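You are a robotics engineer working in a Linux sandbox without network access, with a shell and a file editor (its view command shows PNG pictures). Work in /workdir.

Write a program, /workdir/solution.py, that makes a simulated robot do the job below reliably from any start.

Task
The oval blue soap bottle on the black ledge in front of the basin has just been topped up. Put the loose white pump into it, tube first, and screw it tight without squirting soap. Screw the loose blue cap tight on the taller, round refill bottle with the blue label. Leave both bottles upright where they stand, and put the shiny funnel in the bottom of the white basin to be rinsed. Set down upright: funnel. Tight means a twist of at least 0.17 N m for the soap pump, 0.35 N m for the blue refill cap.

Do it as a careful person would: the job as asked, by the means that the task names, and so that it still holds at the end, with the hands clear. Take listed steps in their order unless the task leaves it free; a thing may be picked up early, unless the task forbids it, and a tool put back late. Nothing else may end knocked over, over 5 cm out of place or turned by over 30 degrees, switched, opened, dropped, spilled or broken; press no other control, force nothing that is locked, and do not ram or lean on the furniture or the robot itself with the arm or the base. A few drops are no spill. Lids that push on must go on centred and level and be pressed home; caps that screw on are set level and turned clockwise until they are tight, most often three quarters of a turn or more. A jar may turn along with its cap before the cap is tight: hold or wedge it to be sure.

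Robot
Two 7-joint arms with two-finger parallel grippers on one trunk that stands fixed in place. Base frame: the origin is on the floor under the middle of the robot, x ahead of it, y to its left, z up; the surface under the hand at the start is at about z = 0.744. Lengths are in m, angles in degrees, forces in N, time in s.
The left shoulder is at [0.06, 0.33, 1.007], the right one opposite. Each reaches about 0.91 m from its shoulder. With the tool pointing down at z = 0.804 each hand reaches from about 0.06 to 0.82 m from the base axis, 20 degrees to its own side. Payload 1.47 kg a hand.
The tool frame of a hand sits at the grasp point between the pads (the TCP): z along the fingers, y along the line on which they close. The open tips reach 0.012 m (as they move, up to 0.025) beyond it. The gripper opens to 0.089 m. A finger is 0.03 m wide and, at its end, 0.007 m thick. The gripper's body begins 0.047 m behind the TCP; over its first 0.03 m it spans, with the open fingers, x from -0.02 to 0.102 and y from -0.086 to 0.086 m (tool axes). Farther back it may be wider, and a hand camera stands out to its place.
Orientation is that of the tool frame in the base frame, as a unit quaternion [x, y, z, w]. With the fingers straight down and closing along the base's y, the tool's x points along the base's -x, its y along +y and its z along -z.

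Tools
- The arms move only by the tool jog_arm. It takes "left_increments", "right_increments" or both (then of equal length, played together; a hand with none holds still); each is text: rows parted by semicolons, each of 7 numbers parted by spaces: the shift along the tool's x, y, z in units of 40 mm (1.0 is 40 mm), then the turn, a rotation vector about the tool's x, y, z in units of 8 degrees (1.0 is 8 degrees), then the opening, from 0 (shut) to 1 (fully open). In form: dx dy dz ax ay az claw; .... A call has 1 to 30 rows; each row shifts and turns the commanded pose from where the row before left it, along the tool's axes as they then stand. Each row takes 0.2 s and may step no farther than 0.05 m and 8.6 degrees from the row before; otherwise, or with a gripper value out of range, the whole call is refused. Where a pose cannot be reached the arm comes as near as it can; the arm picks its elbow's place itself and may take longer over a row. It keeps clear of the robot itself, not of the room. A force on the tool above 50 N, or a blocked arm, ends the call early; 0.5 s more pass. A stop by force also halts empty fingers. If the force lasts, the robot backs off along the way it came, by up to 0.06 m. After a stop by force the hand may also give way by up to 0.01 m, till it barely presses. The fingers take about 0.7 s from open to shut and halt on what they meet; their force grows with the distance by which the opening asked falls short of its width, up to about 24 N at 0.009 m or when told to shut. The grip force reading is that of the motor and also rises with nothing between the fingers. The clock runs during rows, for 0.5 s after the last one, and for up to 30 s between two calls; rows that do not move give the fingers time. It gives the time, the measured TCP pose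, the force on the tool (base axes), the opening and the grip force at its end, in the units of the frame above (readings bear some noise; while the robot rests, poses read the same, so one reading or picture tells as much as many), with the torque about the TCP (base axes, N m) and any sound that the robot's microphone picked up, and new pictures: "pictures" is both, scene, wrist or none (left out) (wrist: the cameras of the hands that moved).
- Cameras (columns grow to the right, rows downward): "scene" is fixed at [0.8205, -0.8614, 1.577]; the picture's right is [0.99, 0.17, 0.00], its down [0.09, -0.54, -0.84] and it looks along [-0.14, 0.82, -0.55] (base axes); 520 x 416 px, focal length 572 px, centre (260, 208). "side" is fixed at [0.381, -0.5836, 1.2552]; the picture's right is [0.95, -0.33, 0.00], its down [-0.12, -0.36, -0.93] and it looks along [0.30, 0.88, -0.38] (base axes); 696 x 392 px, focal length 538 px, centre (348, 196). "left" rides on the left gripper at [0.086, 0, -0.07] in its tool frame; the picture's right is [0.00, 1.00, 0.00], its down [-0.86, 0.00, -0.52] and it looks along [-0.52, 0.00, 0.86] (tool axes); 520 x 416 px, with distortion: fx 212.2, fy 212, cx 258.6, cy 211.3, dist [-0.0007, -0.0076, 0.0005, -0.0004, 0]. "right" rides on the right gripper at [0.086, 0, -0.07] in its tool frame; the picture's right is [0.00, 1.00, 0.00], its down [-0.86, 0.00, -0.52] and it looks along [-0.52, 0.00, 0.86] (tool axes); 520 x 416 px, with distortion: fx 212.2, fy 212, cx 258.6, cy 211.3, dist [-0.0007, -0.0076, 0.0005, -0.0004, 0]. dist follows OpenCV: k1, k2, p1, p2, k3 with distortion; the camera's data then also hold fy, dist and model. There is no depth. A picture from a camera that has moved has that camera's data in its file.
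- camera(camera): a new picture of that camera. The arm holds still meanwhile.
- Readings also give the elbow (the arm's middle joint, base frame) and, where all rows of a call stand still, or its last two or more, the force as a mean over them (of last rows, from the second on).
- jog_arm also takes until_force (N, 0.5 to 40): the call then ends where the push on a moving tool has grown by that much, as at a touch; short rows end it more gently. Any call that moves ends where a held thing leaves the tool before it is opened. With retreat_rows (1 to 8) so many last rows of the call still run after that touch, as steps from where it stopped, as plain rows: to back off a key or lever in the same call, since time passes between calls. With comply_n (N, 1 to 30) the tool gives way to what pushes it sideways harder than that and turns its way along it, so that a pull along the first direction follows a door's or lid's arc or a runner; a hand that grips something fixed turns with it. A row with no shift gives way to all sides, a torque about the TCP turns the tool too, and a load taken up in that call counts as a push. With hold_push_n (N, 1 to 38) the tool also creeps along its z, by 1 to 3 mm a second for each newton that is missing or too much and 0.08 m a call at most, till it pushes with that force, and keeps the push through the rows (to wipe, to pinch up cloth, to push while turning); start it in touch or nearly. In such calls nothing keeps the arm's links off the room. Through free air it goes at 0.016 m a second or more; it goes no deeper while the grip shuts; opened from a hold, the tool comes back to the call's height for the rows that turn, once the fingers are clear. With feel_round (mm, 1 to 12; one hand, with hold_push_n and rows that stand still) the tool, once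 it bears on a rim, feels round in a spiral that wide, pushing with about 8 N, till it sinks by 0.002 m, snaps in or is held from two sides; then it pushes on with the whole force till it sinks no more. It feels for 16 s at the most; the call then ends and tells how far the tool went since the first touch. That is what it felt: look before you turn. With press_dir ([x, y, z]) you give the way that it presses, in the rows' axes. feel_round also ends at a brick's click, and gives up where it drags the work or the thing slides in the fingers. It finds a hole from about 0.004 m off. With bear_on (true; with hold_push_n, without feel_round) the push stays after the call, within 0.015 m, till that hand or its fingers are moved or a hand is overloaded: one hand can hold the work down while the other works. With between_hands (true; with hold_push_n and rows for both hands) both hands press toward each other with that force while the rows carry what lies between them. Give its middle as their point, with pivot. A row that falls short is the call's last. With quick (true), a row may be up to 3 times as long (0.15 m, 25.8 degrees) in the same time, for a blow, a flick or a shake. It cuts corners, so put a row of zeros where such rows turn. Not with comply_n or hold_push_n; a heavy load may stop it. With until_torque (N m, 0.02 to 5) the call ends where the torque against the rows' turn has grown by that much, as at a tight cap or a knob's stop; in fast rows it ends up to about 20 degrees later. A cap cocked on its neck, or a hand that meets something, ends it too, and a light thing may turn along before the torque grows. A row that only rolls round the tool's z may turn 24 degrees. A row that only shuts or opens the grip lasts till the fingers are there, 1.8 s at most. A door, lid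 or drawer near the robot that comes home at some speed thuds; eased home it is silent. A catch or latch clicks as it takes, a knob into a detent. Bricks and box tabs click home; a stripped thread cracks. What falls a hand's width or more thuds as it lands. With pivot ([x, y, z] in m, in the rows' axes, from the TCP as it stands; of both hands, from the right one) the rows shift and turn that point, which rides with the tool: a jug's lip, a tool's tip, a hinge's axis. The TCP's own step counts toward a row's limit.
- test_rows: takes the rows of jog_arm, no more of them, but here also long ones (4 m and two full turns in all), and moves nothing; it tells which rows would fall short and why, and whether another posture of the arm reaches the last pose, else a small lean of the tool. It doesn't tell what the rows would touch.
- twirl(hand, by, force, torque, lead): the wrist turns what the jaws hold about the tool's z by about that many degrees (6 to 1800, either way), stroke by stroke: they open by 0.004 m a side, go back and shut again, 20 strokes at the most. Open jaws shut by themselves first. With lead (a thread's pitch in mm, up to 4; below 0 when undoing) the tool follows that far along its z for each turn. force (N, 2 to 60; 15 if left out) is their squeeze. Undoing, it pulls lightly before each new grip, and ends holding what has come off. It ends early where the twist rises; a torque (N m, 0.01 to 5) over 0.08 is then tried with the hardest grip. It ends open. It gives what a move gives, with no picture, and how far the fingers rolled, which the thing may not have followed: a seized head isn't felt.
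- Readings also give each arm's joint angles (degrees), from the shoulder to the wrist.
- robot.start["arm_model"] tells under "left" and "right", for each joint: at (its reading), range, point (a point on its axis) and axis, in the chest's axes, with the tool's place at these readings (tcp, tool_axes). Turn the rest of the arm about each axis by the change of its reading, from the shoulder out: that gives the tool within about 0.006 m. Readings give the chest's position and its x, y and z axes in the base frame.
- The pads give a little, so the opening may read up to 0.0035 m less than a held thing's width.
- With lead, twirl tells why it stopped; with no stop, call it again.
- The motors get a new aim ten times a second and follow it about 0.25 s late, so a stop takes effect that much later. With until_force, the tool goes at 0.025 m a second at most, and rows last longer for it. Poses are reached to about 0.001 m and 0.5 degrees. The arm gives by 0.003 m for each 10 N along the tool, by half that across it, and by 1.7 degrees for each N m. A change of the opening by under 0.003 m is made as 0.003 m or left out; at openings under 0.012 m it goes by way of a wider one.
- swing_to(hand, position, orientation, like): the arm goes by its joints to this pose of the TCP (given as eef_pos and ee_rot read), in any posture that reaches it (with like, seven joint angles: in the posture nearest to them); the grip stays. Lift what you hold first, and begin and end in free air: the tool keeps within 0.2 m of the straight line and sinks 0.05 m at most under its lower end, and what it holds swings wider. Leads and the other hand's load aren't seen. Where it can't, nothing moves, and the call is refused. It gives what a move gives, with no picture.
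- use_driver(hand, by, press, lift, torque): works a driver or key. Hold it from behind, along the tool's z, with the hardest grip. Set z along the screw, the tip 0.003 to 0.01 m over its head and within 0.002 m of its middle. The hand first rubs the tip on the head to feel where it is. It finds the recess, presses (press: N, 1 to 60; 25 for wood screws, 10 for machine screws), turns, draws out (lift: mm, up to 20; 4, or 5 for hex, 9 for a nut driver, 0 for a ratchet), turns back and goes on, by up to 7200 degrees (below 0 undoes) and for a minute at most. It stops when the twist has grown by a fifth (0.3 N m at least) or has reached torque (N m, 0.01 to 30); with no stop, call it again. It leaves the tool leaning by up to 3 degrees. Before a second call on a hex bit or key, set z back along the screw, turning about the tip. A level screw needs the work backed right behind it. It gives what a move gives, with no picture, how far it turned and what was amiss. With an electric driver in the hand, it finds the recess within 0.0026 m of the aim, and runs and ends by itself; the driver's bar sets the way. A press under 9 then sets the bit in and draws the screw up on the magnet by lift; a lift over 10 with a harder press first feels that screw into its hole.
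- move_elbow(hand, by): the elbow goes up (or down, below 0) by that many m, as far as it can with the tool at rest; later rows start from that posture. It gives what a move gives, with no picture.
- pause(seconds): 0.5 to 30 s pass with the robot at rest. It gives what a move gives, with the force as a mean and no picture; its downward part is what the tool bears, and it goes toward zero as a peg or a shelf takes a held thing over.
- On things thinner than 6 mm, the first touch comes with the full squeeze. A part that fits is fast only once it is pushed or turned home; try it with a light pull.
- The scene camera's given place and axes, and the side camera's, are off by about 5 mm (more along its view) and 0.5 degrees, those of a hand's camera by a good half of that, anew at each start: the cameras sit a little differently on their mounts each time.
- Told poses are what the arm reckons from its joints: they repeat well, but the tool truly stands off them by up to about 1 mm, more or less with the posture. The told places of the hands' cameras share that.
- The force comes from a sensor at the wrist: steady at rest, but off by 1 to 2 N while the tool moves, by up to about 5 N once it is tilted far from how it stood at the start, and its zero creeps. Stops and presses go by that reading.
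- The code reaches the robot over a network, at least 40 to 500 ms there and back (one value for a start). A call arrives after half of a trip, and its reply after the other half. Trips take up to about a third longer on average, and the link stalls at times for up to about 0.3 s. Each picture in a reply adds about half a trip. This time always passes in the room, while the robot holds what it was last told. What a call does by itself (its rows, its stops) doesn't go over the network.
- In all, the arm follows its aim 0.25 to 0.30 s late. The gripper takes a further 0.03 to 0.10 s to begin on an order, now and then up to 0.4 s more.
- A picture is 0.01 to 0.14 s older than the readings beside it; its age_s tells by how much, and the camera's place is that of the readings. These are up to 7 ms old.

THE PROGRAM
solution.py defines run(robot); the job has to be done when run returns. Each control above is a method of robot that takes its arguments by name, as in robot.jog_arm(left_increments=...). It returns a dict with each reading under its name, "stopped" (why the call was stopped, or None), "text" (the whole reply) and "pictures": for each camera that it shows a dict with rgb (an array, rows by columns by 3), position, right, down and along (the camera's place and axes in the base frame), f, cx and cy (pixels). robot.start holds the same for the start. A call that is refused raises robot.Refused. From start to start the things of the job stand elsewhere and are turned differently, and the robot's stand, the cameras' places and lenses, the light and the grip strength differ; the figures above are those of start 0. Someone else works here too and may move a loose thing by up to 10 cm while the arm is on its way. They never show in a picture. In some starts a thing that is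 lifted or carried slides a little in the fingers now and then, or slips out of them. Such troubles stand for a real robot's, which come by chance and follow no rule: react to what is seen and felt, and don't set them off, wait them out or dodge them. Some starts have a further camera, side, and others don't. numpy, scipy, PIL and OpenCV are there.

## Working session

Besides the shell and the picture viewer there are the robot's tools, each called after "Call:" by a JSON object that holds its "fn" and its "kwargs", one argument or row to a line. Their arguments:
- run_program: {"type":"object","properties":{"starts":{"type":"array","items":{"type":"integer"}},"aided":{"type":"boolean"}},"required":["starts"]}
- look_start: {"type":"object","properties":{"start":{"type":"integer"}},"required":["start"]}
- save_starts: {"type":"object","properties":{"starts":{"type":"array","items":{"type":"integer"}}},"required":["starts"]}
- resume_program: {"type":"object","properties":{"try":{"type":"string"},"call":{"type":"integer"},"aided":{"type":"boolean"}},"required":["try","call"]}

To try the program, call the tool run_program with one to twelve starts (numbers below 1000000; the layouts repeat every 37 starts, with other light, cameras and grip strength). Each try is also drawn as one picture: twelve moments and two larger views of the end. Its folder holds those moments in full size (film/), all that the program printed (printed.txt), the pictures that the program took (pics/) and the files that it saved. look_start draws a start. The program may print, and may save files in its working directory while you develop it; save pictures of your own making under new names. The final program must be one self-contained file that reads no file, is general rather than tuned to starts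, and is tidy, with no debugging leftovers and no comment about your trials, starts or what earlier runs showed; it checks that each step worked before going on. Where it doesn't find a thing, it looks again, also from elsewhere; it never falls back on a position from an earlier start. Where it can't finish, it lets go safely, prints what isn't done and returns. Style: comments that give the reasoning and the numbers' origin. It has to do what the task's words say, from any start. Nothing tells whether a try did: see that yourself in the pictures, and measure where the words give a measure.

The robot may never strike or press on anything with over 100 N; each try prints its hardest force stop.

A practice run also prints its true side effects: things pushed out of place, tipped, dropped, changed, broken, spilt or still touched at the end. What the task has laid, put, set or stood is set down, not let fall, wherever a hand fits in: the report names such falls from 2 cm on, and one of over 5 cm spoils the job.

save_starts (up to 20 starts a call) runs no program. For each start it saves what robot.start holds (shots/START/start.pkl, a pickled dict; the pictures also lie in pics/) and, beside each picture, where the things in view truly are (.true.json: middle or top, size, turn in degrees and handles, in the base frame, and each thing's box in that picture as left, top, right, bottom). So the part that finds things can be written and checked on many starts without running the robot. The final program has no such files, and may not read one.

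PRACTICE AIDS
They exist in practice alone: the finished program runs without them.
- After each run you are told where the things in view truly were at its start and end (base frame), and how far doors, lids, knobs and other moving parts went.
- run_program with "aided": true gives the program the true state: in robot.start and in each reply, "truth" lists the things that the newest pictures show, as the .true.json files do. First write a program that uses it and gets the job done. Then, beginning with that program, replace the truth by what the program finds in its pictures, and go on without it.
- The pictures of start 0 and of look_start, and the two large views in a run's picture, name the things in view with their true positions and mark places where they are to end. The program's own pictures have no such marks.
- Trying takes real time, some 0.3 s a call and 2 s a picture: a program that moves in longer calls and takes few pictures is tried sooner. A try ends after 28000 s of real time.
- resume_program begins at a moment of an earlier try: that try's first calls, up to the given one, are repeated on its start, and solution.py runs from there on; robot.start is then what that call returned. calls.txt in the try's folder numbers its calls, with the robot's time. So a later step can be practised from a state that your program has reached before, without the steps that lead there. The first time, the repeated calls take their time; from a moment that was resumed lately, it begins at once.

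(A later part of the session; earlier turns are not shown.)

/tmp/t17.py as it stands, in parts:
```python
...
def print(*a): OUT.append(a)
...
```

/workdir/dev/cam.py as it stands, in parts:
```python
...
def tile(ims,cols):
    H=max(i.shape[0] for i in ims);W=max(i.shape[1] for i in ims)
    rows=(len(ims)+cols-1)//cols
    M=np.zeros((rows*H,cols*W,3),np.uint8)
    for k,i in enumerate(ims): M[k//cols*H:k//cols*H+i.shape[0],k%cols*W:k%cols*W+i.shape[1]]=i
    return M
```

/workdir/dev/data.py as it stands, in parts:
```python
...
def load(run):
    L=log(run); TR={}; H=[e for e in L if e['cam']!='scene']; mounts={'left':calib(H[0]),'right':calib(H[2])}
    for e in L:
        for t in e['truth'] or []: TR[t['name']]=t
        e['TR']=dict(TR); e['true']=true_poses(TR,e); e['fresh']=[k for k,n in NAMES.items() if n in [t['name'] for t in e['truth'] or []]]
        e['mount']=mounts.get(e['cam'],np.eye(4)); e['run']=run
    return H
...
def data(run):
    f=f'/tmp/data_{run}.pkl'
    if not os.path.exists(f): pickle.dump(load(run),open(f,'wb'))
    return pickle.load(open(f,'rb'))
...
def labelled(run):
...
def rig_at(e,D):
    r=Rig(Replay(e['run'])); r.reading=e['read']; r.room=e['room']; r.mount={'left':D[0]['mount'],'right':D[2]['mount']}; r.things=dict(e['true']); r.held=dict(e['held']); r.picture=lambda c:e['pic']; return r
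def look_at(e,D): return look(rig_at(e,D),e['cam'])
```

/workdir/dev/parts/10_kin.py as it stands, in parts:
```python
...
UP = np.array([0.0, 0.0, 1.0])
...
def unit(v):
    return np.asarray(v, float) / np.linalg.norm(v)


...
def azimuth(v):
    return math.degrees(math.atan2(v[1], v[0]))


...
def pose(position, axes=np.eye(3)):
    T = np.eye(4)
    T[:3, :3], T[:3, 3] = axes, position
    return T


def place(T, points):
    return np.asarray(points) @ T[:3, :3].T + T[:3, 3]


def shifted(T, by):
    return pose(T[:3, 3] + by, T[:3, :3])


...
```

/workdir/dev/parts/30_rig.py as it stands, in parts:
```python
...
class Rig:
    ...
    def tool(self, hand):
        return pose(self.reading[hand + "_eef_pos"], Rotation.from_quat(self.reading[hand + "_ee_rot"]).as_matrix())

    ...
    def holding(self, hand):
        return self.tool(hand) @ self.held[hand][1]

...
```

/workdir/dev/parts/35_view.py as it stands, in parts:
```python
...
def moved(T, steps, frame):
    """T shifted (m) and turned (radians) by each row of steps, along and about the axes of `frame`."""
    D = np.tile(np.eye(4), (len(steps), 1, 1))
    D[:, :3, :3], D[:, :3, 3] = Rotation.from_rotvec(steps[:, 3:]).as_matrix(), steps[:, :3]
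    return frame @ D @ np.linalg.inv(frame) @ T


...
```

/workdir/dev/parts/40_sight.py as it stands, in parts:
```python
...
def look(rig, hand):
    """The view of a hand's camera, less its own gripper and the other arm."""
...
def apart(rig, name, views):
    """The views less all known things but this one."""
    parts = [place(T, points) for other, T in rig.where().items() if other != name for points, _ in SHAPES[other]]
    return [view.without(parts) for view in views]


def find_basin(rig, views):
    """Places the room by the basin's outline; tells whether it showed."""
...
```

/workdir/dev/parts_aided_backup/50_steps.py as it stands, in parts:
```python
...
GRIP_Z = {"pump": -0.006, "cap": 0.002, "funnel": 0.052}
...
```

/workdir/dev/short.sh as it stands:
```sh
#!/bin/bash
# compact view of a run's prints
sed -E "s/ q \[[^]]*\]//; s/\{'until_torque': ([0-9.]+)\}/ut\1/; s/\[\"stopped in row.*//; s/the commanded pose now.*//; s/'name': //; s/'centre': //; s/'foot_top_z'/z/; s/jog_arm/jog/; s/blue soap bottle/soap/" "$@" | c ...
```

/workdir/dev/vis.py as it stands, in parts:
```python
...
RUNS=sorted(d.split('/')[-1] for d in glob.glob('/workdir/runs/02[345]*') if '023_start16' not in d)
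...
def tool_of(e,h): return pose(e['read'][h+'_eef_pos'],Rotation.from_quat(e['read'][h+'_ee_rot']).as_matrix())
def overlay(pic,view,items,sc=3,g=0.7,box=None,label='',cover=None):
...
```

```bash
cd /workdir && W=170 dev/short.sh runs/025_start9/log.txt | grep -v "swing_to" | head -190
```

```text
#3 8.5 jog left  [0.3492, 0.2727, 1.2276]  F [0.1, 0.2, 0.1] M [-0.02, 0.02, 0.0] w 0.0499 0.0  
#4 12.4 jog left  [0.7126, 0.2047, 1.0045]  F [0.2, 0.9, -0.7] M [-0.03, -0.06, -0.12] w 0.0499 0.2  
#5 13.2 jog left  [0.7117, 0.2057, 1.0032]  F [0.4, 1.0, -0.4] M [-0.04, -0.02, -0.11] w 0.0499 0.0  
#6 snap left 
#11 20.5 jog left  [0.4062, 0.28, 1.0208]  F [0.3, 0.5, 0.0] M [-0.05, 0.04, -0.03] w 0.0499 0.1  
#12 snap left 
#17 28.1 jog right  [0.3573, -0.3042, 1.176]  F [0.0, -0.1, 0.2] M [0.02, -0.01, 0.01] w 0.0499 0.1  
#18 33.4 jog right  [0.6563, 0.2186, 0.9795]  F [0.0, -0.6, 0.5] M [-0.01, 0.07, 0.16] w 0.0499 0.1  
#19 34.2 jog right  [0.6544, 0.2201, 0.9818]  F [0.0, -0.4, 0.5] M [-0.01, 0.08, 0.11] w 0.0499 0.0  
#20 snap right 
#23 38.3 jog right  [0.4058, 0.0898, 1.0197]  F [-0.1, -0.1, 0.6] M [0.01, 0.03, 0.05] w 0.0499 0.0  
#24 snap right 
== step close_soap 0.6629577900000001
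#25 39.4 jog right  [0.4053, 0.09, 1.02]  F [0.2, -0.1, 0.6] M [0.01, 0.05, 0.05] w 0.0367 0.0  
#28 43.5 jog right  [0.4998, 0.1154, 0.8337]  F [-0.2, -0.1, 0.6] M [0.03, -0.02, 0.02] w 0.0367 0.1  
lean 16
#29 snap right 
#30 46.0 jog right {'until_force': 5} [0.5113, 0.1145, 0.7933]  F [-0.2, -0.4, 0.7] M [0.05, -0.01, 0.04] w 0.0367 0.1  
#31 snap right 
#32 47.5 jog right {'until_force': 5} [0.5163, 0.1158, 0.7756]  F [-0.2, -0.2, 0.4] M [0.03, -0.03, 0.03] w 0.0367 0.1  
#33 48.5 jog right  [0.5162, 0.1158, 0.7756]  F [-0.2, -0.3, 0.3] M [0.05, -0.02, 0.03] w 0.0285 27.9  
#34 snap right 
   held moved [ 0.0003  0.0009 -0.0003] 90
#35 52.7 jog right  [0.5253, 0.1117, 0.9248]  F [-0.2, -0.2, 0.3] M [0.02, -0.04, 0.02] w 0.0285 28.3  
#36 snap right 
   held moved [ 0.0001 -0.0004  0.0003] 90
#41 59.1 jog right  [0.4977, 0.204, 0.9966]  F [-0.3, -0.4, 0.5] M [-0.03, 0.09, 0.12] w 0.0285 27.8  
#42 snap right 
   held moved [ 0.0005 -0.0003 -0.0008] 0
#43 60.0 jog right  [0.5006, 0.1986, 0.9879]  F [-0.2, -0.4, 0.7] M [-0.04, 0.12, 0.12] w 0.0285 27.8  
#44 snap right 
   held moved [-0.0003 -0.0004  0.0002] 0
#45 61.7 jog right  [0.4997, 0.1986, 0.9638]  F [-0.2, -0.5, 0.5] M [-0.05, 0.09, 0.15] w 0.0285 28.1  
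#46 snap right 
   held moved [0.0002 0.0002 0.0009] 0
#47 63.0 jog right  [0.4982, 0.2035, 0.9264]  F [-0.3, -0.5, 0.6] M [-0.04, 0.11, 0.14] w 0.0285 28.1  
#48 snap right 
   held moved [-0.0006 -0.0002 -0.0004] 0
#49 64.3 jog right  [0.498, 0.2036, 0.8896]  F [-0.5, -0.4, 0.7] M [-0.04, 0.12, 0.13] w 0.0285 28.1  
#50 snap right 
   held moved [0.0008 0.0002 0.0001] 0
#51 65.2 jog right  [0.498, 0.2037, 0.8854]  F [-0.2, -0.4, 0.4] M [-0.03, 0.09, 0.14] w 0.0285 27.8  
#52 68.2 jog right {'until_force': 3} [0.4977, 0.2033, 0.87]  F [-0.7, -1.0, 1.1] M [-0.02, 0.1, 0.17] w 0.0285 28.3 stopped in row 12 (right hand): the force on the tool
#53 69.2 jog right  [0.4977, 0.2033, 0.87]  F [-0.3, -0.5, 0.8] M [-0.04, 0.11, 0.15] w 0.0445 0.1  
#54 70.4 jog right  [0.439, 0.1918, 0.8757]  F [0.1, -0.5, 0.6] M [-0.04, 0.08, 0.15] w 0.0445 0.1  
#57 75.9 jog right  [0.452, 0.2136, 0.7907]  F [-0.3, -0.7, 0.6] M [-0.01, 0.07, 0.18] w 0.0889 0.0  
#58 snap right 
#59 76.8 jog right  [0.4511, 0.2137, 0.7917]  F [0.0, -0.5, 0.6] M [-0.01, 0.07, 0.15] w 0.0889 0.0  
#60 77.6 jog right  [0.4497, 0.2136, 0.7907]  F [0.0, -0.5, 0.6] M [-0.01, 0.08, 0.14] w 0.0889 0.2  
#61 78.4 jog right  [0.4518, 0.2138, 0.7912]  F [-0.2, -0.5, 0.6] M [-0.02, 0.08, 0.14] w 0.0889 0.1  
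#62 81.4 jog right {'until_force': 5} [0.5096, 0.2079, 0.7842]  F [-0.1, -0.5, 1.3] M [-0.01, 0.14, 0.11] w 0.0889 0.1  
#63 83.0 jog right  [0.5095, 0.2076, 0.7837]  F [-0.7, -0.4, 0.6] M [-0.02, 0.05, 0.14] w 0.0792 27.4  
#64 snap right 
#65 84.1 jog left  [0.3492, 0.2727, 1.2273]  F [0.1, 0.1, 0.2] M [-0.01, 0.01, 0.01] w 0.0386 0.1  
#66 87.3 jog left  [0.516, 0.207, 0.9435]  F [-0.1, 0.3, 0.3] M [-0.04, -0.01, 0.01] w 0.0386 0.0  
#67 88.1 jog left  [0.5157, 0.2058, 0.9435]  F [-0.2, 0.1, 0.0] M [-0.01, -0.03, 0.01] w 0.0386 0.1  
#68 snap left 
#69 snap right 
#70 90.0 jog left  [0.516, 0.2079, 0.8834]  F [0.2, 0.0, 0.1] M [0.0, 0.02, 0.0] w 0.0386 0.1  
#71 90.8 jog left  [0.516, 0.2066, 0.8834]  F [0.1, 0.1, 0.0] M [-0.01, 0.01, 0.01] w 0.0386 0.1  
#72 92.2 jog left  [0.516, 0.2066, 0.8834]  F [0.1, 0.0, 0.0] M [-0.02, 0.0, 0.0] w 0.0285 28.2  
#73 98.6 jog left ut0.12 [0.5157, 0.2068, 0.8825]  F [-1.1, 1.2, 0.3] M [0.03, 0.1, 0.01] w 0.0285 28.2  
#74 104.4 jog left ut0.12 [0.5159, 0.2073, 0.8815]  F [-0.8, 2.9, 0.2] M [0.04, 0.15, 0.03] w 0.0285 28.2  
#75 107.0 jog left ut0.12 [0.516, 0.2075, 0.8813]  F [-0.3, 3.0, 0.4] M [0.17, 0.12, 0.04] w 0.0285 27.5  
stroke 279.9798791244236 279.9798791244236 0.0
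#76 108.0 jog left  [0.5166, 0.2065, 0.8834]  F [0.1, 0.3, 0.1] M [-0.03, 0.01, 0.01] w 0.0382 0.1  
#77 109.2 jog left  [0.5161, 0.2069, 0.9432]  F [-0.3, 0.1, 0.2] M [-0.01, -0.03, 0.0] w 0.0382 0.0  
#78 115.4 jog left  [0.5163, 0.2072, 0.9404]  F [-0.3, 0.2, -0.2] M [-0.04, -0.05, 0.0] w 0.0382 0.0  
#79 116.2 jog left  [0.5156, 0.207, 0.9407]  F [0.1, 0.1, -0.1] M [-0.01, 0.0, 0.0] w 0.0382 0.0  
#80 snap left 
#81 snap right 
#82 117.8 jog left  [0.5151, 0.2086, 0.8814]  F [0.0, 0.2, 0.4] M [-0.02, 0.0, 0.01] w 0.0382 0.1  
#83 118.8 jog left  [0.5149, 0.2084, 0.8815]  F [0.0, -0.4, 0.6] M [-0.04, -0.01, 0.01] w 0.0285 27.9  
#84 125.5 jog left ut0.12 [0.5147, 0.2084, 0.8811]  F [0.7, 0.1, -0.8] M [0.01, -0.02, 0.01] w 0.0285 27.9  
#85 129.5 jog left ut0.12 [0.5156, 0.2078, 0.8807]  F [-0.4, 0.3, 0.0] M [-0.27, 0.0, -0.01] w 0.0285 27.8  
stroke 179.8857384399223 459.8656175643459 0.0
#86 131.3 jog left  [0.5154, 0.2079, 0.8807]  F [0.0, 0.1, 0.2] M [-0.01, -0.01, 0.01] w 0.0382 0.0  
#87 132.5 jog left  [0.5159, 0.2078, 0.9413]  F [0.1, 0.3, 0.1] M [-0.03, 0.02, 0.0] w 0.0382 0.0  
#91 138.9 jog left  [0.5148, 0.2081, 0.9405]  F [0.2, 0.0, 0.2] M [0.02, 0.03, 0.01] w 0.0382 0.1  
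#92 snap left 
#93 snap right 
#94 140.7 jog left  [0.5166, 0.2088, 0.8784]  F [0.0, 0.1, -0.1] M [-0.01, 0.0, 0.0] w 0.0382 0.1  
#95 141.5 jog left  [0.5166, 0.2075, 0.8798]  F [-0.1, 0.1, 0.2] M [0.0, 0.0, 0.01] w 0.0382 0.0  
#96 142.3 jog left  [0.5154, 0.2087, 0.8796]  F [0.0, 0.0, 0.0] M [0.01, -0.01, 0.0] w 0.0382 0.0  
#97 143.4 jog left  [0.5157, 0.2085, 0.8791]  F [0.1, -0.8, 1.2] M [-0.03, -0.02, 0.0] w 0.0285 28.0  
#98 146.7 jog left ut0.12 [0.5156, 0.2084, 0.8785]  F [0.5, -0.9, 0.1] M [-0.02, 0.02, -0.14] w 0.0285 27.5 stopped in row 14 (left hand): the torque grew by the amount a
#99 147.9 jog left  [0.5154, 0.2081, 0.8784]  F [-0.4, -1.0, 0.0] M [-0.2, 0.02, 0.18] w 0.0285 27.6  
#100 149.1 jog left  [0.5159, 0.2083, 0.8785]  F [-1.3, -2.3, -0.1] M [-0.23, 0.1, 0.21] w 0.0285 28.0  
#101 150.3 jog left  [0.5153, 0.2087, 0.8784]  F [-1.6, -3.0, 0.1] M [-0.22, 0.19, 0.24] w 0.0285 28.2  
#102 151.5 jog left  [0.5155, 0.2085, 0.8784]  F [-2.7, -3.3, 2.6] M [-0.22, 0.16, 0.21] w 0.0285 28.2  
#103 152.7 jog left  [0.5161, 0.209, 0.8786]  F [-2.2, -3.5, -0.1] M [-0.25, 0.22, 0.32] w 0.0285 28.0  
#104 153.9 jog left  [0.5155, 0.2091, 0.8788]  F [-1.6, -3.8, 0.2] M [-0.17, 0.19, 0.31] w 0.0285 27.8  
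stroke 78.41654399930678 538.2821615636526 0.31
#105 155.8 jog left  [0.5154, 0.2087, 0.8787]  F [0.3, -0.1, 0.2] M [0.02, 0.04, 0.01] w 0.0382 0.0  
#106 157.0 jog left  [0.5164, 0.2089, 0.9386]  F [-0.3, -0.2, 0.0] M [0.03, -0.03, 0.01] w 0.0382 0.1  
#107 158.0 jog right  [0.509, 0.2084, 0.7837]  F [-0.2, -0.5, 1.0] M [-0.01, 0.13, 0.14] w 0.0885 0.0  
#108 159.2 jog right  [0.4403, 0.216, 0.7932]  F [-0.1, -0.7, 0.9] M [-0.01, 0.13, 0.18] w 0.0885 0.0  
== step close_refill 3.6165818199999995
#117 173.5 jog right  [0.5062, -0.0564, 0.8297]  F [-0.8, -0.3, 0.4] M [-0.09, 0.06, 0.0] w 0.0885 0.1  
#118 snap right 
#119 174.4 jog right  [0.5072, -0.0565, 0.8301]  F [-0.9, -0.3, 0.5] M [-0.08, 0.07, -0.03] w 0.0885 0.1  
#120 175.2 jog right  [0.5061, -0.0573, 0.8299]  F [-0.7, -0.5, 0.3] M [-0.07, 0.06, 0.02] w 0.0885 0.1  
#121 176.0 jog right  [0.5063, -0.056, 0.8301]  F [-0.5, -0.6, 0.2] M [-0.08, 0.06, 0.04] w 0.0885 0.0  
#122 179.0 jog right {'until_force': 5} [0.5366, -0.0035, 0.8303]  F [-0.8, -0.6, 0.6] M [-0.1, 0.07, 0.01] w 0.0885 0.2  
#123 180.8 jog right  [0.5365, -0.0037, 0.8305]  F [-1.1, -0.2, 0.9] M [-0.05, -0.03, -0.02] w 0.0632 27.6  
#124 snap right 
room {0: 20, 20: 20, 35: 20, 50: 20, 60: 20, 70: 20}
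#129 189.6 jog left  [0.4797, 0.3018, 0.8308]  F [0.3, 0.1, 0.3] M [0.01, 0.06, 0.0] w 0.0445 0.0  
lean 20
#130 snap left 
#131 192.1 jog left {'until_force': 5} [0.4923, 0.294, 0.7908]  F [0.2, 0.4, 0.3] M [-0.05, 0.03, -0.01] w 0.0445 0.1  
#132 snap left 
#133 193.6 jog left {'until_force': 5} [0.4981, 0.2911, 0.7741]  F [0.2, 0.0, 0.2] M [0.01, 0.04, 0.0] w 0.0445 0.1  
#134 194.6 jog left  [0.498, 0.2911, 0.7742]  F [0.2, -0.2, 0.2] M [0.05, 0.03, 0.01] w 0.0331 27.7  
#135 snap left 
   held moved [0. 0. 0.] 0
#136 196.7 jog left  [0.4976, 0.291, 0.8229]  F [0.3, 0.0, 0.0] M [0.01, 0.04, -0.01] w 0.0331 27.5  
#137 snap left 
   held moved [ 0.     -0.0003  0.0008] 0
#143 207.5 jog left  [0.5365, -0.0014, 0.977]  F [0.3, -0.1, 0.1] M [0.02, 0.04, 0.01] w 0.0331 28.0  
#144 snap left 
   held moved [0.0004 0.0004 0.0002] 1
#145 snap right 
#146 208.7 jog left  [0.5363, -0.0021, 0.9496]  F [0.2, 0.0, 0.4] M [-0.01, 0.04, 0.02] w 0.0331 27.7  
#147 209.5 jog left  [0.5368, -0.0009, 0.9512]  F [0.1, 0.0, 0.0] M [0.01, 0.0, 0.01] w 0.0331 28.2  
#148 210.3 jog left  [0.5361, -0.0019, 0.9496]  F [0.3, 0.0, -0.2] M [0.02, 0.05, 0.01] w 0.0331 27.9  
#149 snap right 
#150 212.1 jog left {'until_force': 3} [0.5361, -0.002, 0.9472]  F [0.3, 0.1, 0.3] M [0.0, 0.02, 0.01] w 0.0331 28.4 stopped in row 5 (left hand): the force on the tool c
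#151 217.7 jog left {'hold_push_n': 8, 'feel_round': 4, 'press_dir': [np.float64(-0.34452801673447536), np.float64(-0.0013671826129602327), np.float64(0.9387750404099545)
#152 snap right 
#153 223.7 jog left ut0.12 [0.539, 0.0015, 0.935]  F [-1.0, -2.7, -2.1] M [-0.07, 0.35, -0.05] w 0.0331 28.2  
#154 231.5 jog left ut0.12 [0.5435, -0.0011, 0.9352]  F [-3.0, -1.2, -4.8] M [0.19, -0.07, 0.03] w 0.0335 27.5  
#155 232.9 jog left ut0.12 [0.5431, -0.0023, 0.9349]  F [-2.6, 0.3, -5.0] M [0.15, -0.11, 0.04] w 0.0335 27.7  
stroke 250.1005584854289 250.1005584854289 0.0
#156 234.9 jog left  [0.5428, -0.0028, 0.935]  F [0.0, 0.1, 0.0] M [-0.01, -0.01, 0.01] w 0.0425 0.1  
#157 235.9 jog left  [0.5431, -0.0027, 0.9676]  F [-0.2, -0.1, 0.1] M [0.03, -0.03, -0.01] w 0.0425 0.2  
#159 241.7 jog left  [0.5414, -0.0003, 0.9606]  F [0.1, -0.1, 0.1] M [0.03, 0.01, 0.01] w 0.0425 0.1  
#160 snap left 
#161 snap right 
#162 243.2 jog left  [0.5397, -0.0003, 0.9295]  F [0.2, -0.1, 0.1] M [0.02, 0.01, 0.01] w 0.0425 0.1  
#163 244.4 jog left  [0.5396, -0.0005, 0.9295]  F [-0.1, -0.3, 0.3] M [0.01, 0.02, 0.01] w 0.0331 28.3  
#164 250.2 jog left ut0.12 [0.5393, 0.0015, 0.9285]  F [-0.1, -3.8, -0.4] M [0.0, -0.02, 0.04] w 0.0335 28.3  
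#165 253.5 jog left ut0.12 [0.5417, -0.0, 0.928]  F [-0.6, -1.4, -0.1] M [0.0, 0.01, -0.23] w 0.0335 27.7 stopped in row 14 (left hand): the torque grew by the amount ask
#166 254.7 jog left  [0.5409, 0.0001, 0.928]  F [2.1, -1.3, -0.1] M [-0.03, -0.17, 0.28] w 0.0335 28.3  
#167 255.9 jog left  [0.5405, 0.0006, 0.928]  F [2.8, -2.1, 0.2] M [-0.07, -0.12, 0.32] w 0.0331 27.7  
#168 257.1 jog left  [0.5406, 0.0003, 0.928]  F [3.1, -1.8, 0.1] M [-0.1, -0.14, 0.39] w 0.0331 27.7  
#169 258.3 jog left  [0.5404, 0.0007, 0.928]  F [3.0, -2.4, 0.1] M [-0.08, -0.07, 0.45] w 0.0331 27.6  
stroke 189.8139265065051 439.91448499193405 0.39
#170 259.3 jog left  [0.5392, 0.0007, 0.928]  F [0.2, 0.0, 0.1] M [0.01, 0.02, 0.01] w 0.0437 0.0  
#171 260.3 jog left  [0.5394, 0.0001, 0.9584]  F [0.0, 0.0, 0.0] M [0.01, 0.0, 0.0] w 0.0437 0.1  
#174 267.0 jog left  [0.5397, -0.0003, 0.958]  F [0.1, 0.1, -0.1] M [-0.01, 0.01, 0.01] w 0.0437 0.0  
#175 snap left 
#176 snap right 
#177 268.3 jog left  [0.5425, 0.0006, 0.9281]  F [0.1, 0.0, -0.1] M [0.02, 0.0, 0.01] w 0.0437 0.0  
#178 269.1 jog left  [0.5412, -0.0006, 0.928]  F [0.1, 0.0, -0.1] M [0.0, 0.01, 0.01] w 0.0437 0.1  
#179 269.9 jog left  [0.5425, 0.0006, 0.9291]  F [0.2, -0.2, -0.1] M [0.03, 0.02, 0.01] w 0.0437 0.0  
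#180 270.9 jog left  [0.5421, 0.0001, 0.9293]  F [-0.9, -1.2, 0.8] M [-0.01, 0.07, 0.02] w 0.0328 26.9  
#181 271.8 jog left ut0.12 [0.5422, 0.0002, 0.9293]  F [-0.1, -0.4, -0.1] M [0.0, -0.03, -0.25] w 0.0328 28.1 stopped in row 2 (left hand): the torque grew by the amount 
#182 273.0 jog left  [0.5425, 0.0003, 0.9293]  F [0.5, -0.6, 0.1] M [0.02, -0.05, 0.33] w 0.0328 27.4  
#183 274.2 jog left  [0.5422, -0.0004, 0.9294]  F [1.9, 0.0, 0.0] M [0.08, -0.18, 0.56] w 0.0328 28.5  
#184 275.4 jog left  [0.542, -0.0002, 0.9295]  F [1.2, -0.9, 0.0] M [-0.02, -0.11, 0.58] w 0.0331 27.9  
stroke 8.787567271689511 448.70205226362356 0.56
#185 276.6 jog left  [0.5417, 0.0005, 0.929]  F [0.2, -0.1, -0.1] M [0.03, 0.02, 0.01] w 0.0433 0.0  
#186 277.7 jog left  [0.5416, 0.0001, 0.9594]  F [0.1, -0.1, -0.2] M [0.02, 0.0, 0.0] w 0.0433 0.1  
#187 278.9 jog right  [0.5392, -0.0047, 0.8311]  F [-0.4, -0.5, 0.5] M [-0.1, 0.09, 0.06] w 0.0889 0.1  
#188 280.1 jog right  [0.5026, -0.0645, 0.832]  F [-0.6, -0.6, 0.1] M [-0.06, 0.06, 0.03] w 0.0889 0.0  
== step rinse_funnel 10.264072858
room {0: 4, 20: 20, 35: 20, 50: 20, 60: 20, 70: 20}
#189 284.0 jog left  [0.5417, 0.0003, 0.9589]  F [0.0, 0.0, -0.1] M [0.0, -0.01, 0.01] w 0.0242 0.0  
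#194 291.7 jog left  [0.511, 0.3924, 0.9028]  F [-0.1, 0.0, -0.1] M [0.0, -0.01, 0.01] w 0.0242 0.1  
lean 20
#195 snap left 
#196 294.8 jog left {'until_force': 5} [0.5076, 0.3985, 0.8484]  F [0.1, 0.0, -0.2] M [0.01, 0.02, 0.02] w 0.0242 0.0  
#197 snap left 
#198 296.5 jog left {'until_force': 5} [0.5056, 0.4006, 0.8238]  F [0.0, 0.0, -0.1] M [0.02, 0.0, 0.01] w 0.0242 0.0  
#199 297.5 jog left  [0.5057, 0.4018, 0.824]  F [-0.1, 0.0, 0.1] M [0.01, -0.02, 0.01] w 0.0109 27.9  
#200 snap left 
   held moved [0.0008 0.0005 0.0003] 0
#201 301.9 jog left  [0.5059, 0.4007, 0.9831]  F [-0.1, 0.1, -0.1] M [0.0, -0.02, 0.0] w 0.0109 28.3  
#202 snap left 
   held moved [ 0.0001 -0.0001  0.0002] 0
#203 307.2 jog left  [0.7344, 0.2968, 0.9593]  F [0.0, 0.1, -0.3] M [-0.01, 0.0, 0.01] w 0.0109 27.8  
#204 308.1 jog left  [0.7335, 0.2951, 0.9606]  F [0.0, -0.2, -0.2] M [0.03, 0.0, 0.01] w 0.0109 28.0  
#205 snap left 
   held moved [-0.0002 -0.0008 -0.0006] 0
#206 310.0 jog left  [0.7341, 0.2962, 0.8764]  F [0.4, 0.1, 0.3] M [0.0, 0.06, 0.0] w 0.0109 28.2  
#207 313.0 jog left {'until_force': 2.5} [0.7339, 0.2957, 0.8627]  F [0.4, -0.1, 0.2] M [0.01, 0.05, 0.0] w 0.0109 28.2 stopped in row 12 (left hand): the force on the to
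#208 snap left 
#209 314.3 jog left  [0.7339, 0.2958, 0.8627]  F [0.3, -0.1, 0.1] M [0.02, 0.04, 0.0] w 0.0402 0.1  
#210 315.7 jog left  [0.7195, 0.3097, 0.9198]  F [0.3, 0.0, 0.3] M [0.02, 0.05, 0.0] w 0.0402 0.0  
```

View /workdir/runs/025_start9/film.png

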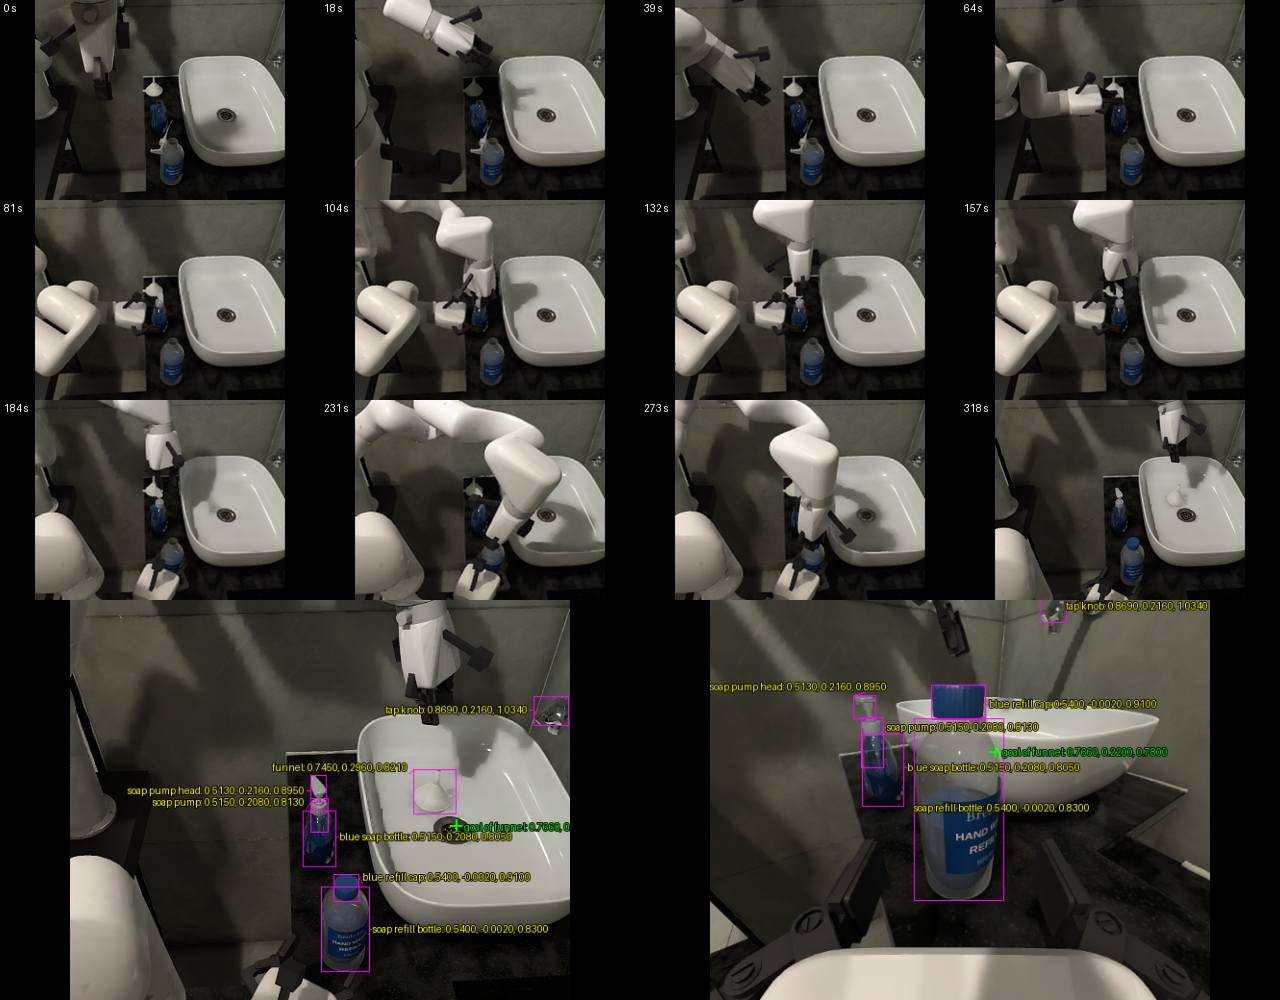

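```bash
cd /workdir && cat /tmp/t17.py | cut -c1-260; python3 - <<'E'
import json,glob
f=sorted(glob.glob('/workdir/shots/9/pics/*scene*.true.json'))[0]
d=json.load(open(f))
for t in (d if isinstance(d,list) else d.get('things',d)): print(str(t)[:260])
E
```

```text
exec(open('dev/data.py').read())
_p=print
def print(*a): OUT.append(a)
import collections
R=collections.defaultdict(list); rng=np.random.default_rng(0)
for run in RUNS[int(sys.argv[1])::2]:
    D=labelled(run)
    for i,e in enumerate(D):
        lab=e['lab']; OUT=[]
        for name,labs in dict(soap=('pump9','pump8','pump1','soappre','soap_r'),refill=('refillpre','refill_r'),cap=('refill_llo',),pump=('pickpump',),funnel=('funnel_l','funnel_lB')).items():
            if (lab in labs or name=='soap' and lab.startswith(labs)) and name in e['fresh']:
                r=rig_at(e,D); v=look(r,e['cam']); T=e['true'][name]; r.things[name]=shifted(T,rng.normal(size=3)*[.003,.003,0])
                ok=confirm(r,name,[v]); d=(r.things[name]-T)[:3,3]*1000 if ok else np.zeros(3); s=OUT[-1]
                r.things[name]=shifted(T,0.045*heading(rng.uniform(0,360))); confirm(r,name,[v]); f=OUT[-1]
                R[name+' '+lab[:5 if lab[4].isdigit() else 20]].append([d[0],d[1],s[2],s[3],f[2] if f[3]>=20 else 0])
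        if lab in('soap_l','refill_lhi') and D[i+1]['cam']=='right':
            top,b=('pump','soap') if lab=='soap_l' else ('cap','refill'); r=rig_at(e,D); T=e['true'][top]; r.things[b]=shifted(r.things[b],rng.normal(size=3)*[.0015,.0015,0])
            r.things[top]=shifted(T,rng.normal(size=3)*[0,0,.002]); ok=check_top(r,top,b,[look_at(e,D),look_at(D[i+1],D)]); F=r.things[top]
            R['top '+top].append([*((F-T)[:3,3]*1000),tilt(F)-tilt(T),(azimuth(F[:3,0])-azimuth(T[:3,0])+180)%360-180 if top=='pump' else 0,OUT[-1][2]])
            if tilt(F)>5 or tilt(T)>4: _p(run,e['n'],top,tilt(F),tilt(T),(F-T)[:3,3]*1000)
pickle.dump(dict(R),open('/tmp/R%s.pkl'%sys.argv[1],'wb'))
{'name': 'blue soap bottle', 'centre': [0.516, 0.207, 0.805], 'size': [0.082, 0.058, 0.122], 'yaw': -96.0, 'tilt': 0, 'foot_top_z': [0.744, 0.866], 'box': [243, 208, 276, 278]}
{'name': 'soap refill bottle', 'centre': [0.539, 0.0, 0.83], 'size': [0.068, 0.068, 0.172], 'yaw': 14.0, 'tilt': 0, 'foot_top_z': [0.744, 0.916], 'box': [260, 287, 310, 385]}
{'name': 'funnel', 'centre': [0.498, 0.404, 0.783], 'size': [0.084, 0.071, 0.078], 'yaw': 177.0, 'tilt': 0, 'foot_top_z': [0.744, 0.822], 'box': [224, 158, 265, 201]}
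{'name': 'basin', 'top': [0.766, 0.22, 0.78], 'size': [0.24, 0.16], 'yaw': -90.0}
{'name': 'blue refill cap', 'centre': [0.5, 0.29, 0.753], 'size': [0.033, 0.033, 0.018], 'yaw': -90.0, 'tilt': 0, 'foot_top_z': [0.744, 0.762], 'box': [239, 217, 257, 235]}
{'name': 'soap pump head', 'centre': [0.504, 0.089, 0.755], 'handles': [[0.51, 0.081, 0.758]], 'moves': 'slides', 'axis': [0.32, 0.95, 0.0], 'now': -0.0, 'shut_open': [0.0, 0.011], 'box': [239, 303, 267, 321]}
{'name': 'soap pump', 'centre': [0.538, 0.165, 0.758], 'size': [0.029, 0.029, 0.124], 'yaw': -19.0, 'tilt': 90, 'foot_top_z': [0.74, 0.775], 'box': [258, 249, 286, 306]}
```

```bash
cd /workdir && cat > /tmp/t18.py <<'E'
exec(open('dev/data.py').read())
_p=print
def print(*a): OUT.append(a)
import collections
R=collections.defaultdict(list); rng=np.random.default_rng(0)
def held_fit(rig,hand,views,both,reaches):
    name, start, T = rig.held[hand][0], rig.holding(hand), rig.tool(hand)
    slide = (3.5, 0.5, 4, 4 if name == "pump" else 0.5, 3 if name == "pump" or both else 1, 0.5)
    return fit(SHAPES[name], start, slide, apart(rig, name, views), pose(place(start, GRIP_Z[name] * UP), T[:3, :3]),reaches)
for run in RUNS[int(sys.argv[1])::2]:
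    D=labelled(run); OUT=[]
    # basin
    r=rig_at(D[0],D); r.things={}; true=r.room; r.room=shifted(true,rng.normal(size=3)*[.007,.007,0])
    ok=find_basin(r,[look_at(D[0],D),look_at(D[2],D)]); R['basin cal'].append([*((r.room-true)[:2,3]*1000),azimuth(r.room[:3,0]),OUT[-1][3],OUT[-1][4]])
    ok=find_basin(r,[look_at(D[k],D) for k in range(4)]); R['basin all'].append([*((r.room-true)[:2,3]*1000),azimuth(r.room[:3,0]),OUT[-1][3],OUT[-1][4]])
    for i,e in enumerate(D):
        h=e['cam']
        if not e['held'][h]: continue
        name=e['held'][h][0]
        if name not in e['fresh'] or e['lab']=='pumpheld' or e['lab'].endswith('lo'): continue
        for reaches in ((4,2,1),(8,4,2,1)):
          for big in (0,1):
            r=rig_at(e,D); T=e['true'][name]; tool=tool_of(e,h)
            if name=='pump': T=pose(T[:3,3],np.column_stack([x:=unit((g:=r.holding(h))[:3,0]-T[:3,2]*(g[:3,0]@T[:3,2])),np.cross(T[:3,2],x),T[:3,2]]))
            a=rng.uniform(0,6.28); s=(0.007 if name!='pump' else .004) if big else 0.001
            start=moved(T,np.array([[s*math.cos(a),0,s*math.sin(a),0,math.radians(rng.normal()*2*big*(name=='pump')),0]]),pose(T[:3,3],tool[:3,:3]))[0]
            r.held[h]=(name,np.linalg.inv(tool)@start)
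            both=name=='cap' and i+1<len(D) and D[i+1]['cam']=='right'
            views=[look(r,h)]+([look_at(D[i+1],D)] if both else [])
            F,ed=held_fit(r,h,views,both,reaches); d=tool[:3,:3].T@(F-T)[:3,3]*1000; rv=Rotation.from_matrix(F[:3,:3]@T[:3,:3].T).as_rotvec(degrees=True)@tool[:3,:3]
            R['%s %s big%d r%d'%(name,e['lab'][:5] if name=='pump' else e['lab'],big,reaches[0])].append([d[0],d[2],rv[0],rv[1],rv[2],ed.mean()])
pickle.dump(dict(R),open('/tmp/R%s.pkl'%sys.argv[1],'wb'))
E
cat /tmp/showR.py; (timeout 550 python3 /tmp/t18.py 0 > /tmp/o0 2>&1 &  timeout 550 python3 /tmp/t18.py 1 > /tmp/o1 2>&1; wait); tail -3 /tmp/o0 /tmp/o1 | cut -c1-200; python3 /tmp/showR.py | cut -c1-230
```

```text
import pickle,numpy as np
np.set_printoptions(precision=2,suppress=True,linewidth=200)
A,B=[pickle.load(open('/tmp/R%d.pkl'%i,'rb')) for i in (0,1)]
for k in A:
    x=np.array(A[k]+B.get(k,[]),float); print('%-18s%3d'%(k,len(x)),'mean',np.nanmean(x,0),'sd',np.nanstd(x,0)[:3],'min',np.nanmin(x,0),'max',np.nanmax(x,0))
basin cal          22 mean [   0.45   -0.54   -0.17    0.71 1573.14] sd [0.89 0.94 0.29] min [  -1.33   -3.27   -0.89    0.64 1500.  ] max [   1.77    0.93    0.44    0.77 1658.  ]
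basin all          22 mean [   0.06   -0.64   -0.21    0.69 2674.5 ] sd [0.67 0.88 0.2 ] min [  -1.13   -2.94   -0.65    0.62 2586.  ] max [   1.46    0.97    0.19    0.75 2789.  ]
pump pump1 big0 r4 21 mean [ 0.31 -0.41 -3.87  0.16 -0.01  0.59] sd [0.57 0.67 2.34] min [-0.71 -1.65 -7.11 -0.81 -0.48  0.55] max [1.47 0.93 2.51 0.67 0.44 0.62]
pump pump1 big1 r4 21 mean [ 0.34 -0.41 -4.03  0.17 -0.01  0.59] sd [0.56 0.65 2.26] min [-0.59 -1.65 -7.76 -0.76 -0.47  0.55] max [1.57 1.01 1.91 0.68 0.46 0.62]
pump pump1 big0 r8 21 mean [ 0.29 -0.37 -3.96  0.11 -0.02  0.59] sd [0.52 0.74 2.29] min [-0.52 -2.27 -8.87 -0.8  -0.49  0.55] max [1.46 0.98 2.27 0.69 0.44 0.62]
pump pump1 big1 r8 21 mean [ 0.31 -0.39 -3.85  0.15 -0.01  0.59] sd [0.56 0.67 2.19] min [-0.59 -1.75 -7.27 -0.71 -0.46  0.55] max [1.43 0.94 2.52 0.81 0.47 0.62]
pump pump9 big0 r4 67 mean [ 0.52 -0.82 -3.67 -0.09  0.11  0.59] sd [0.72 0.73 2.54] min [-1.06 -2.42 -8.6  -1.29 -0.77  0.54] max [2.71 1.07 3.48 0.88 0.68 0.63]
pump pump9 big1 r4 67 mean [ 0.56 -0.9  -3.69 -0.12  0.09  0.59] sd [0.74 0.79 2.76] min [-0.81 -3.03 -9.19 -2.03 -0.84  0.54] max [2.81 1.14 3.48 1.   0.66 0.63]
pump pump9 big0 r8 67 mean [ 0.5  -0.82 -3.55 -0.11  0.09  0.59] sd [0.75 0.73 2.33] min [-0.83 -2.39 -8.59 -1.66 -0.81  0.54] max [2.67 1.11 3.2  0.98 0.62 0.63]
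pump pump9 big1 r8 67 mean [ 0.53 -0.86 -3.77 -0.18  0.1   0.59] sd [0.73 0.8  2.35] min [-0.98 -3.23 -9.69 -1.47 -0.81  0.54] max [2.72 1.04 3.15 0.88 0.66 0.62]
pump pump8 big0 r4 22 mean [ 0.42 -0.55 -2.46  0.06  0.34  0.53] sd [0.82 1.07 2.81] min [-1.47 -3.32 -7.86 -2.04 -0.37  0.48] max [2.49 0.98 6.79 1.61 0.7  0.57]
pump pump8 big1 r4 22 mean [ 0.42 -0.5  -2.42  0.17  0.35  0.53] sd [0.73 0.88 2.98] min [-1.36 -3.34 -8.76 -1.36 -0.37  0.49] max [1.95 0.76 6.9  1.31 0.9  0.57]
pump pump8 big0 r8 22 mean [ 0.36 -0.55 -2.51 -0.07  0.32  0.53] sd [0.77 1.02 2.88] min [-1.35 -3.35 -8.06 -1.48 -0.42  0.47] max [1.94 0.82 6.45 1.6  0.75 0.57]
pump pump8 big1 r8 22 mean [ 0.49 -0.76 -2.47 -0.11  0.29  0.53] sd [0.85 1.11 2.96] min [-1.53 -3.36 -8.4  -2.52 -0.36  0.48] max [2.49 0.93 7.36 1.81 0.84 0.57]
cap refill_lHhi big0 r4 22 mean [-1.32  1.82 -0.01 -0.75  0.03  0.43] sd [3.38 2.73 0.11] min [-6.41 -2.98 -0.23 -2.79 -0.13  0.24] max [4.15 6.92 0.24 1.35 0.16 0.52]
cap refill_lHhi big1 r4 22 mean [-1.68  2.14 -0.01 -0.6   0.03  0.43] sd [3.9  3.32 0.11] min [-7.95 -5.07 -0.27 -2.75 -0.11  0.25] max [6.59 8.6  0.3  1.9  0.22 0.52]
cap refill_lHhi big0 r8 22 mean [-1.37  1.89  0.   -0.71 -0.03  0.43] sd [3.26 2.64 0.09] min [-6.93 -2.78 -0.15 -2.46 -0.46  0.23] max [3.84 7.29 0.27 1.51 0.13 0.53]
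cap refill_lHhi big1 r8 22 mean [ 0.02  0.59 -0.05 -1.07  0.04  0.42] sd [4.09 3.09 0.12] min [-5.92 -6.8  -0.42 -9.04 -0.17  0.25] max [9.97 5.34 0.16 2.5  0.71 0.52]
funnel funnel_lH big0 r4 44 mean [ 0.03 -0.48 -0.05 -0.05 -0.07  0.61] sd [0.94 0.75 0.28] min [-2.8  -2.07 -0.51 -0.58 -0.57  0.43] max [1.9  1.12 0.64 1.69 0.53 0.75]
funnel funnel_lH big1 r4 44 mean [-0.09 -0.39 -0.07  0.04 -0.02  0.61] sd [1.43 1.16 0.3 ] min [-4.95 -2.86 -0.62 -1.23 -0.58  0.4 ] max [2.04 3.37 0.98 1.57 0.5  0.75]
funnel funnel_lH big0 r8 44 mean [-0.07 -0.45 -0.07 -0.   -0.06  0.61] sd [0.99 0.78 0.31] min [-2.94 -2.27 -0.87 -0.83 -0.59  0.43] max [1.82 0.76 0.59 1.75 0.47 0.75]
funnel funnel_lH big1 r8 44 mean [-0.04 -0.45 -0.08 -0.17 -0.04  0.61] sd [1.09 0.82 0.26] min [-4.31 -2.3  -0.75 -3.47 -0.58  0.41] max [1.75 1.27 0.42 1.6  0.41 0.75]
funnel funnel_lHB big0 r4 44 mean [-0.54  0.41 -0.13  0.1  -0.01  0.47] sd [1.2  1.16 0.3 ] min [-3.08 -2.38 -0.74 -1.06 -0.65  0.23] max [2.41 3.12 0.51 2.12 0.43 0.61]
funnel funnel_lHB big1 r4 44 mean [-0.54  0.65 -0.08 -0.09 -0.02  0.46] sd [1.88 1.36 0.34] min [-5.04 -2.89 -0.81 -0.98 -0.63  0.24] max [5.95 4.46 0.82 1.55 0.53 0.59]
funnel funnel_lHB big0 r8 44 mean [-0.25  0.31 -0.1   0.31  0.01  0.46] sd [1.53 1.94 0.32] min [-3.06 -3.87 -0.93 -0.8  -0.54  0.23] max [3.95 8.77 0.5  1.99 0.44 0.61]
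funnel funnel_lHB big1 r8 44 mean [-0.92  0.63 -0.06  0.19 -0.02  0.46] sd [1.57 1.58 0.34] min [-5.15 -4.37 -0.86 -0.89 -0.52  0.23] max [4.15 5.75 0.77 1.85 0.68 0.61]tail: option used in invalid context -- 3
```

```bash
cd /workdir && cat > /tmp/t19.py <<'E'
exec(open('dev/data.py').read())
ims=[]
for run in RUNS[2:22:5]:
    D=labelled(run)
    for i,e in enumerate(D):
        if e['lab']=='refill_lHhi':
            r=rig_at(e,D); T=e['true']['cap']; r.held['left']=('cap',np.linalg.inv(tool_of(e,'left'))@T)
            for k in (i,i+1,i+2):
                r2=rig_at(D[k],D); r2.held['left']=r.held['left']
                v=apart(r2,'cap',[look(r2,D[k]['cam'])])[0]
                P=r2.holding('left')
                ims.append(overlay(D[k]['pic'],v,[(SHAPES['cap'],P)],sc=2,box=90,label=run+' '+D[k]['lab']))
            break
cv2.imwrite('/tmp/m.png',cam.tile(ims,3))
E
python3 /tmp/t19.py 2>&1 | tail -5 | cut -c1-200
```

```text
(no output)
```

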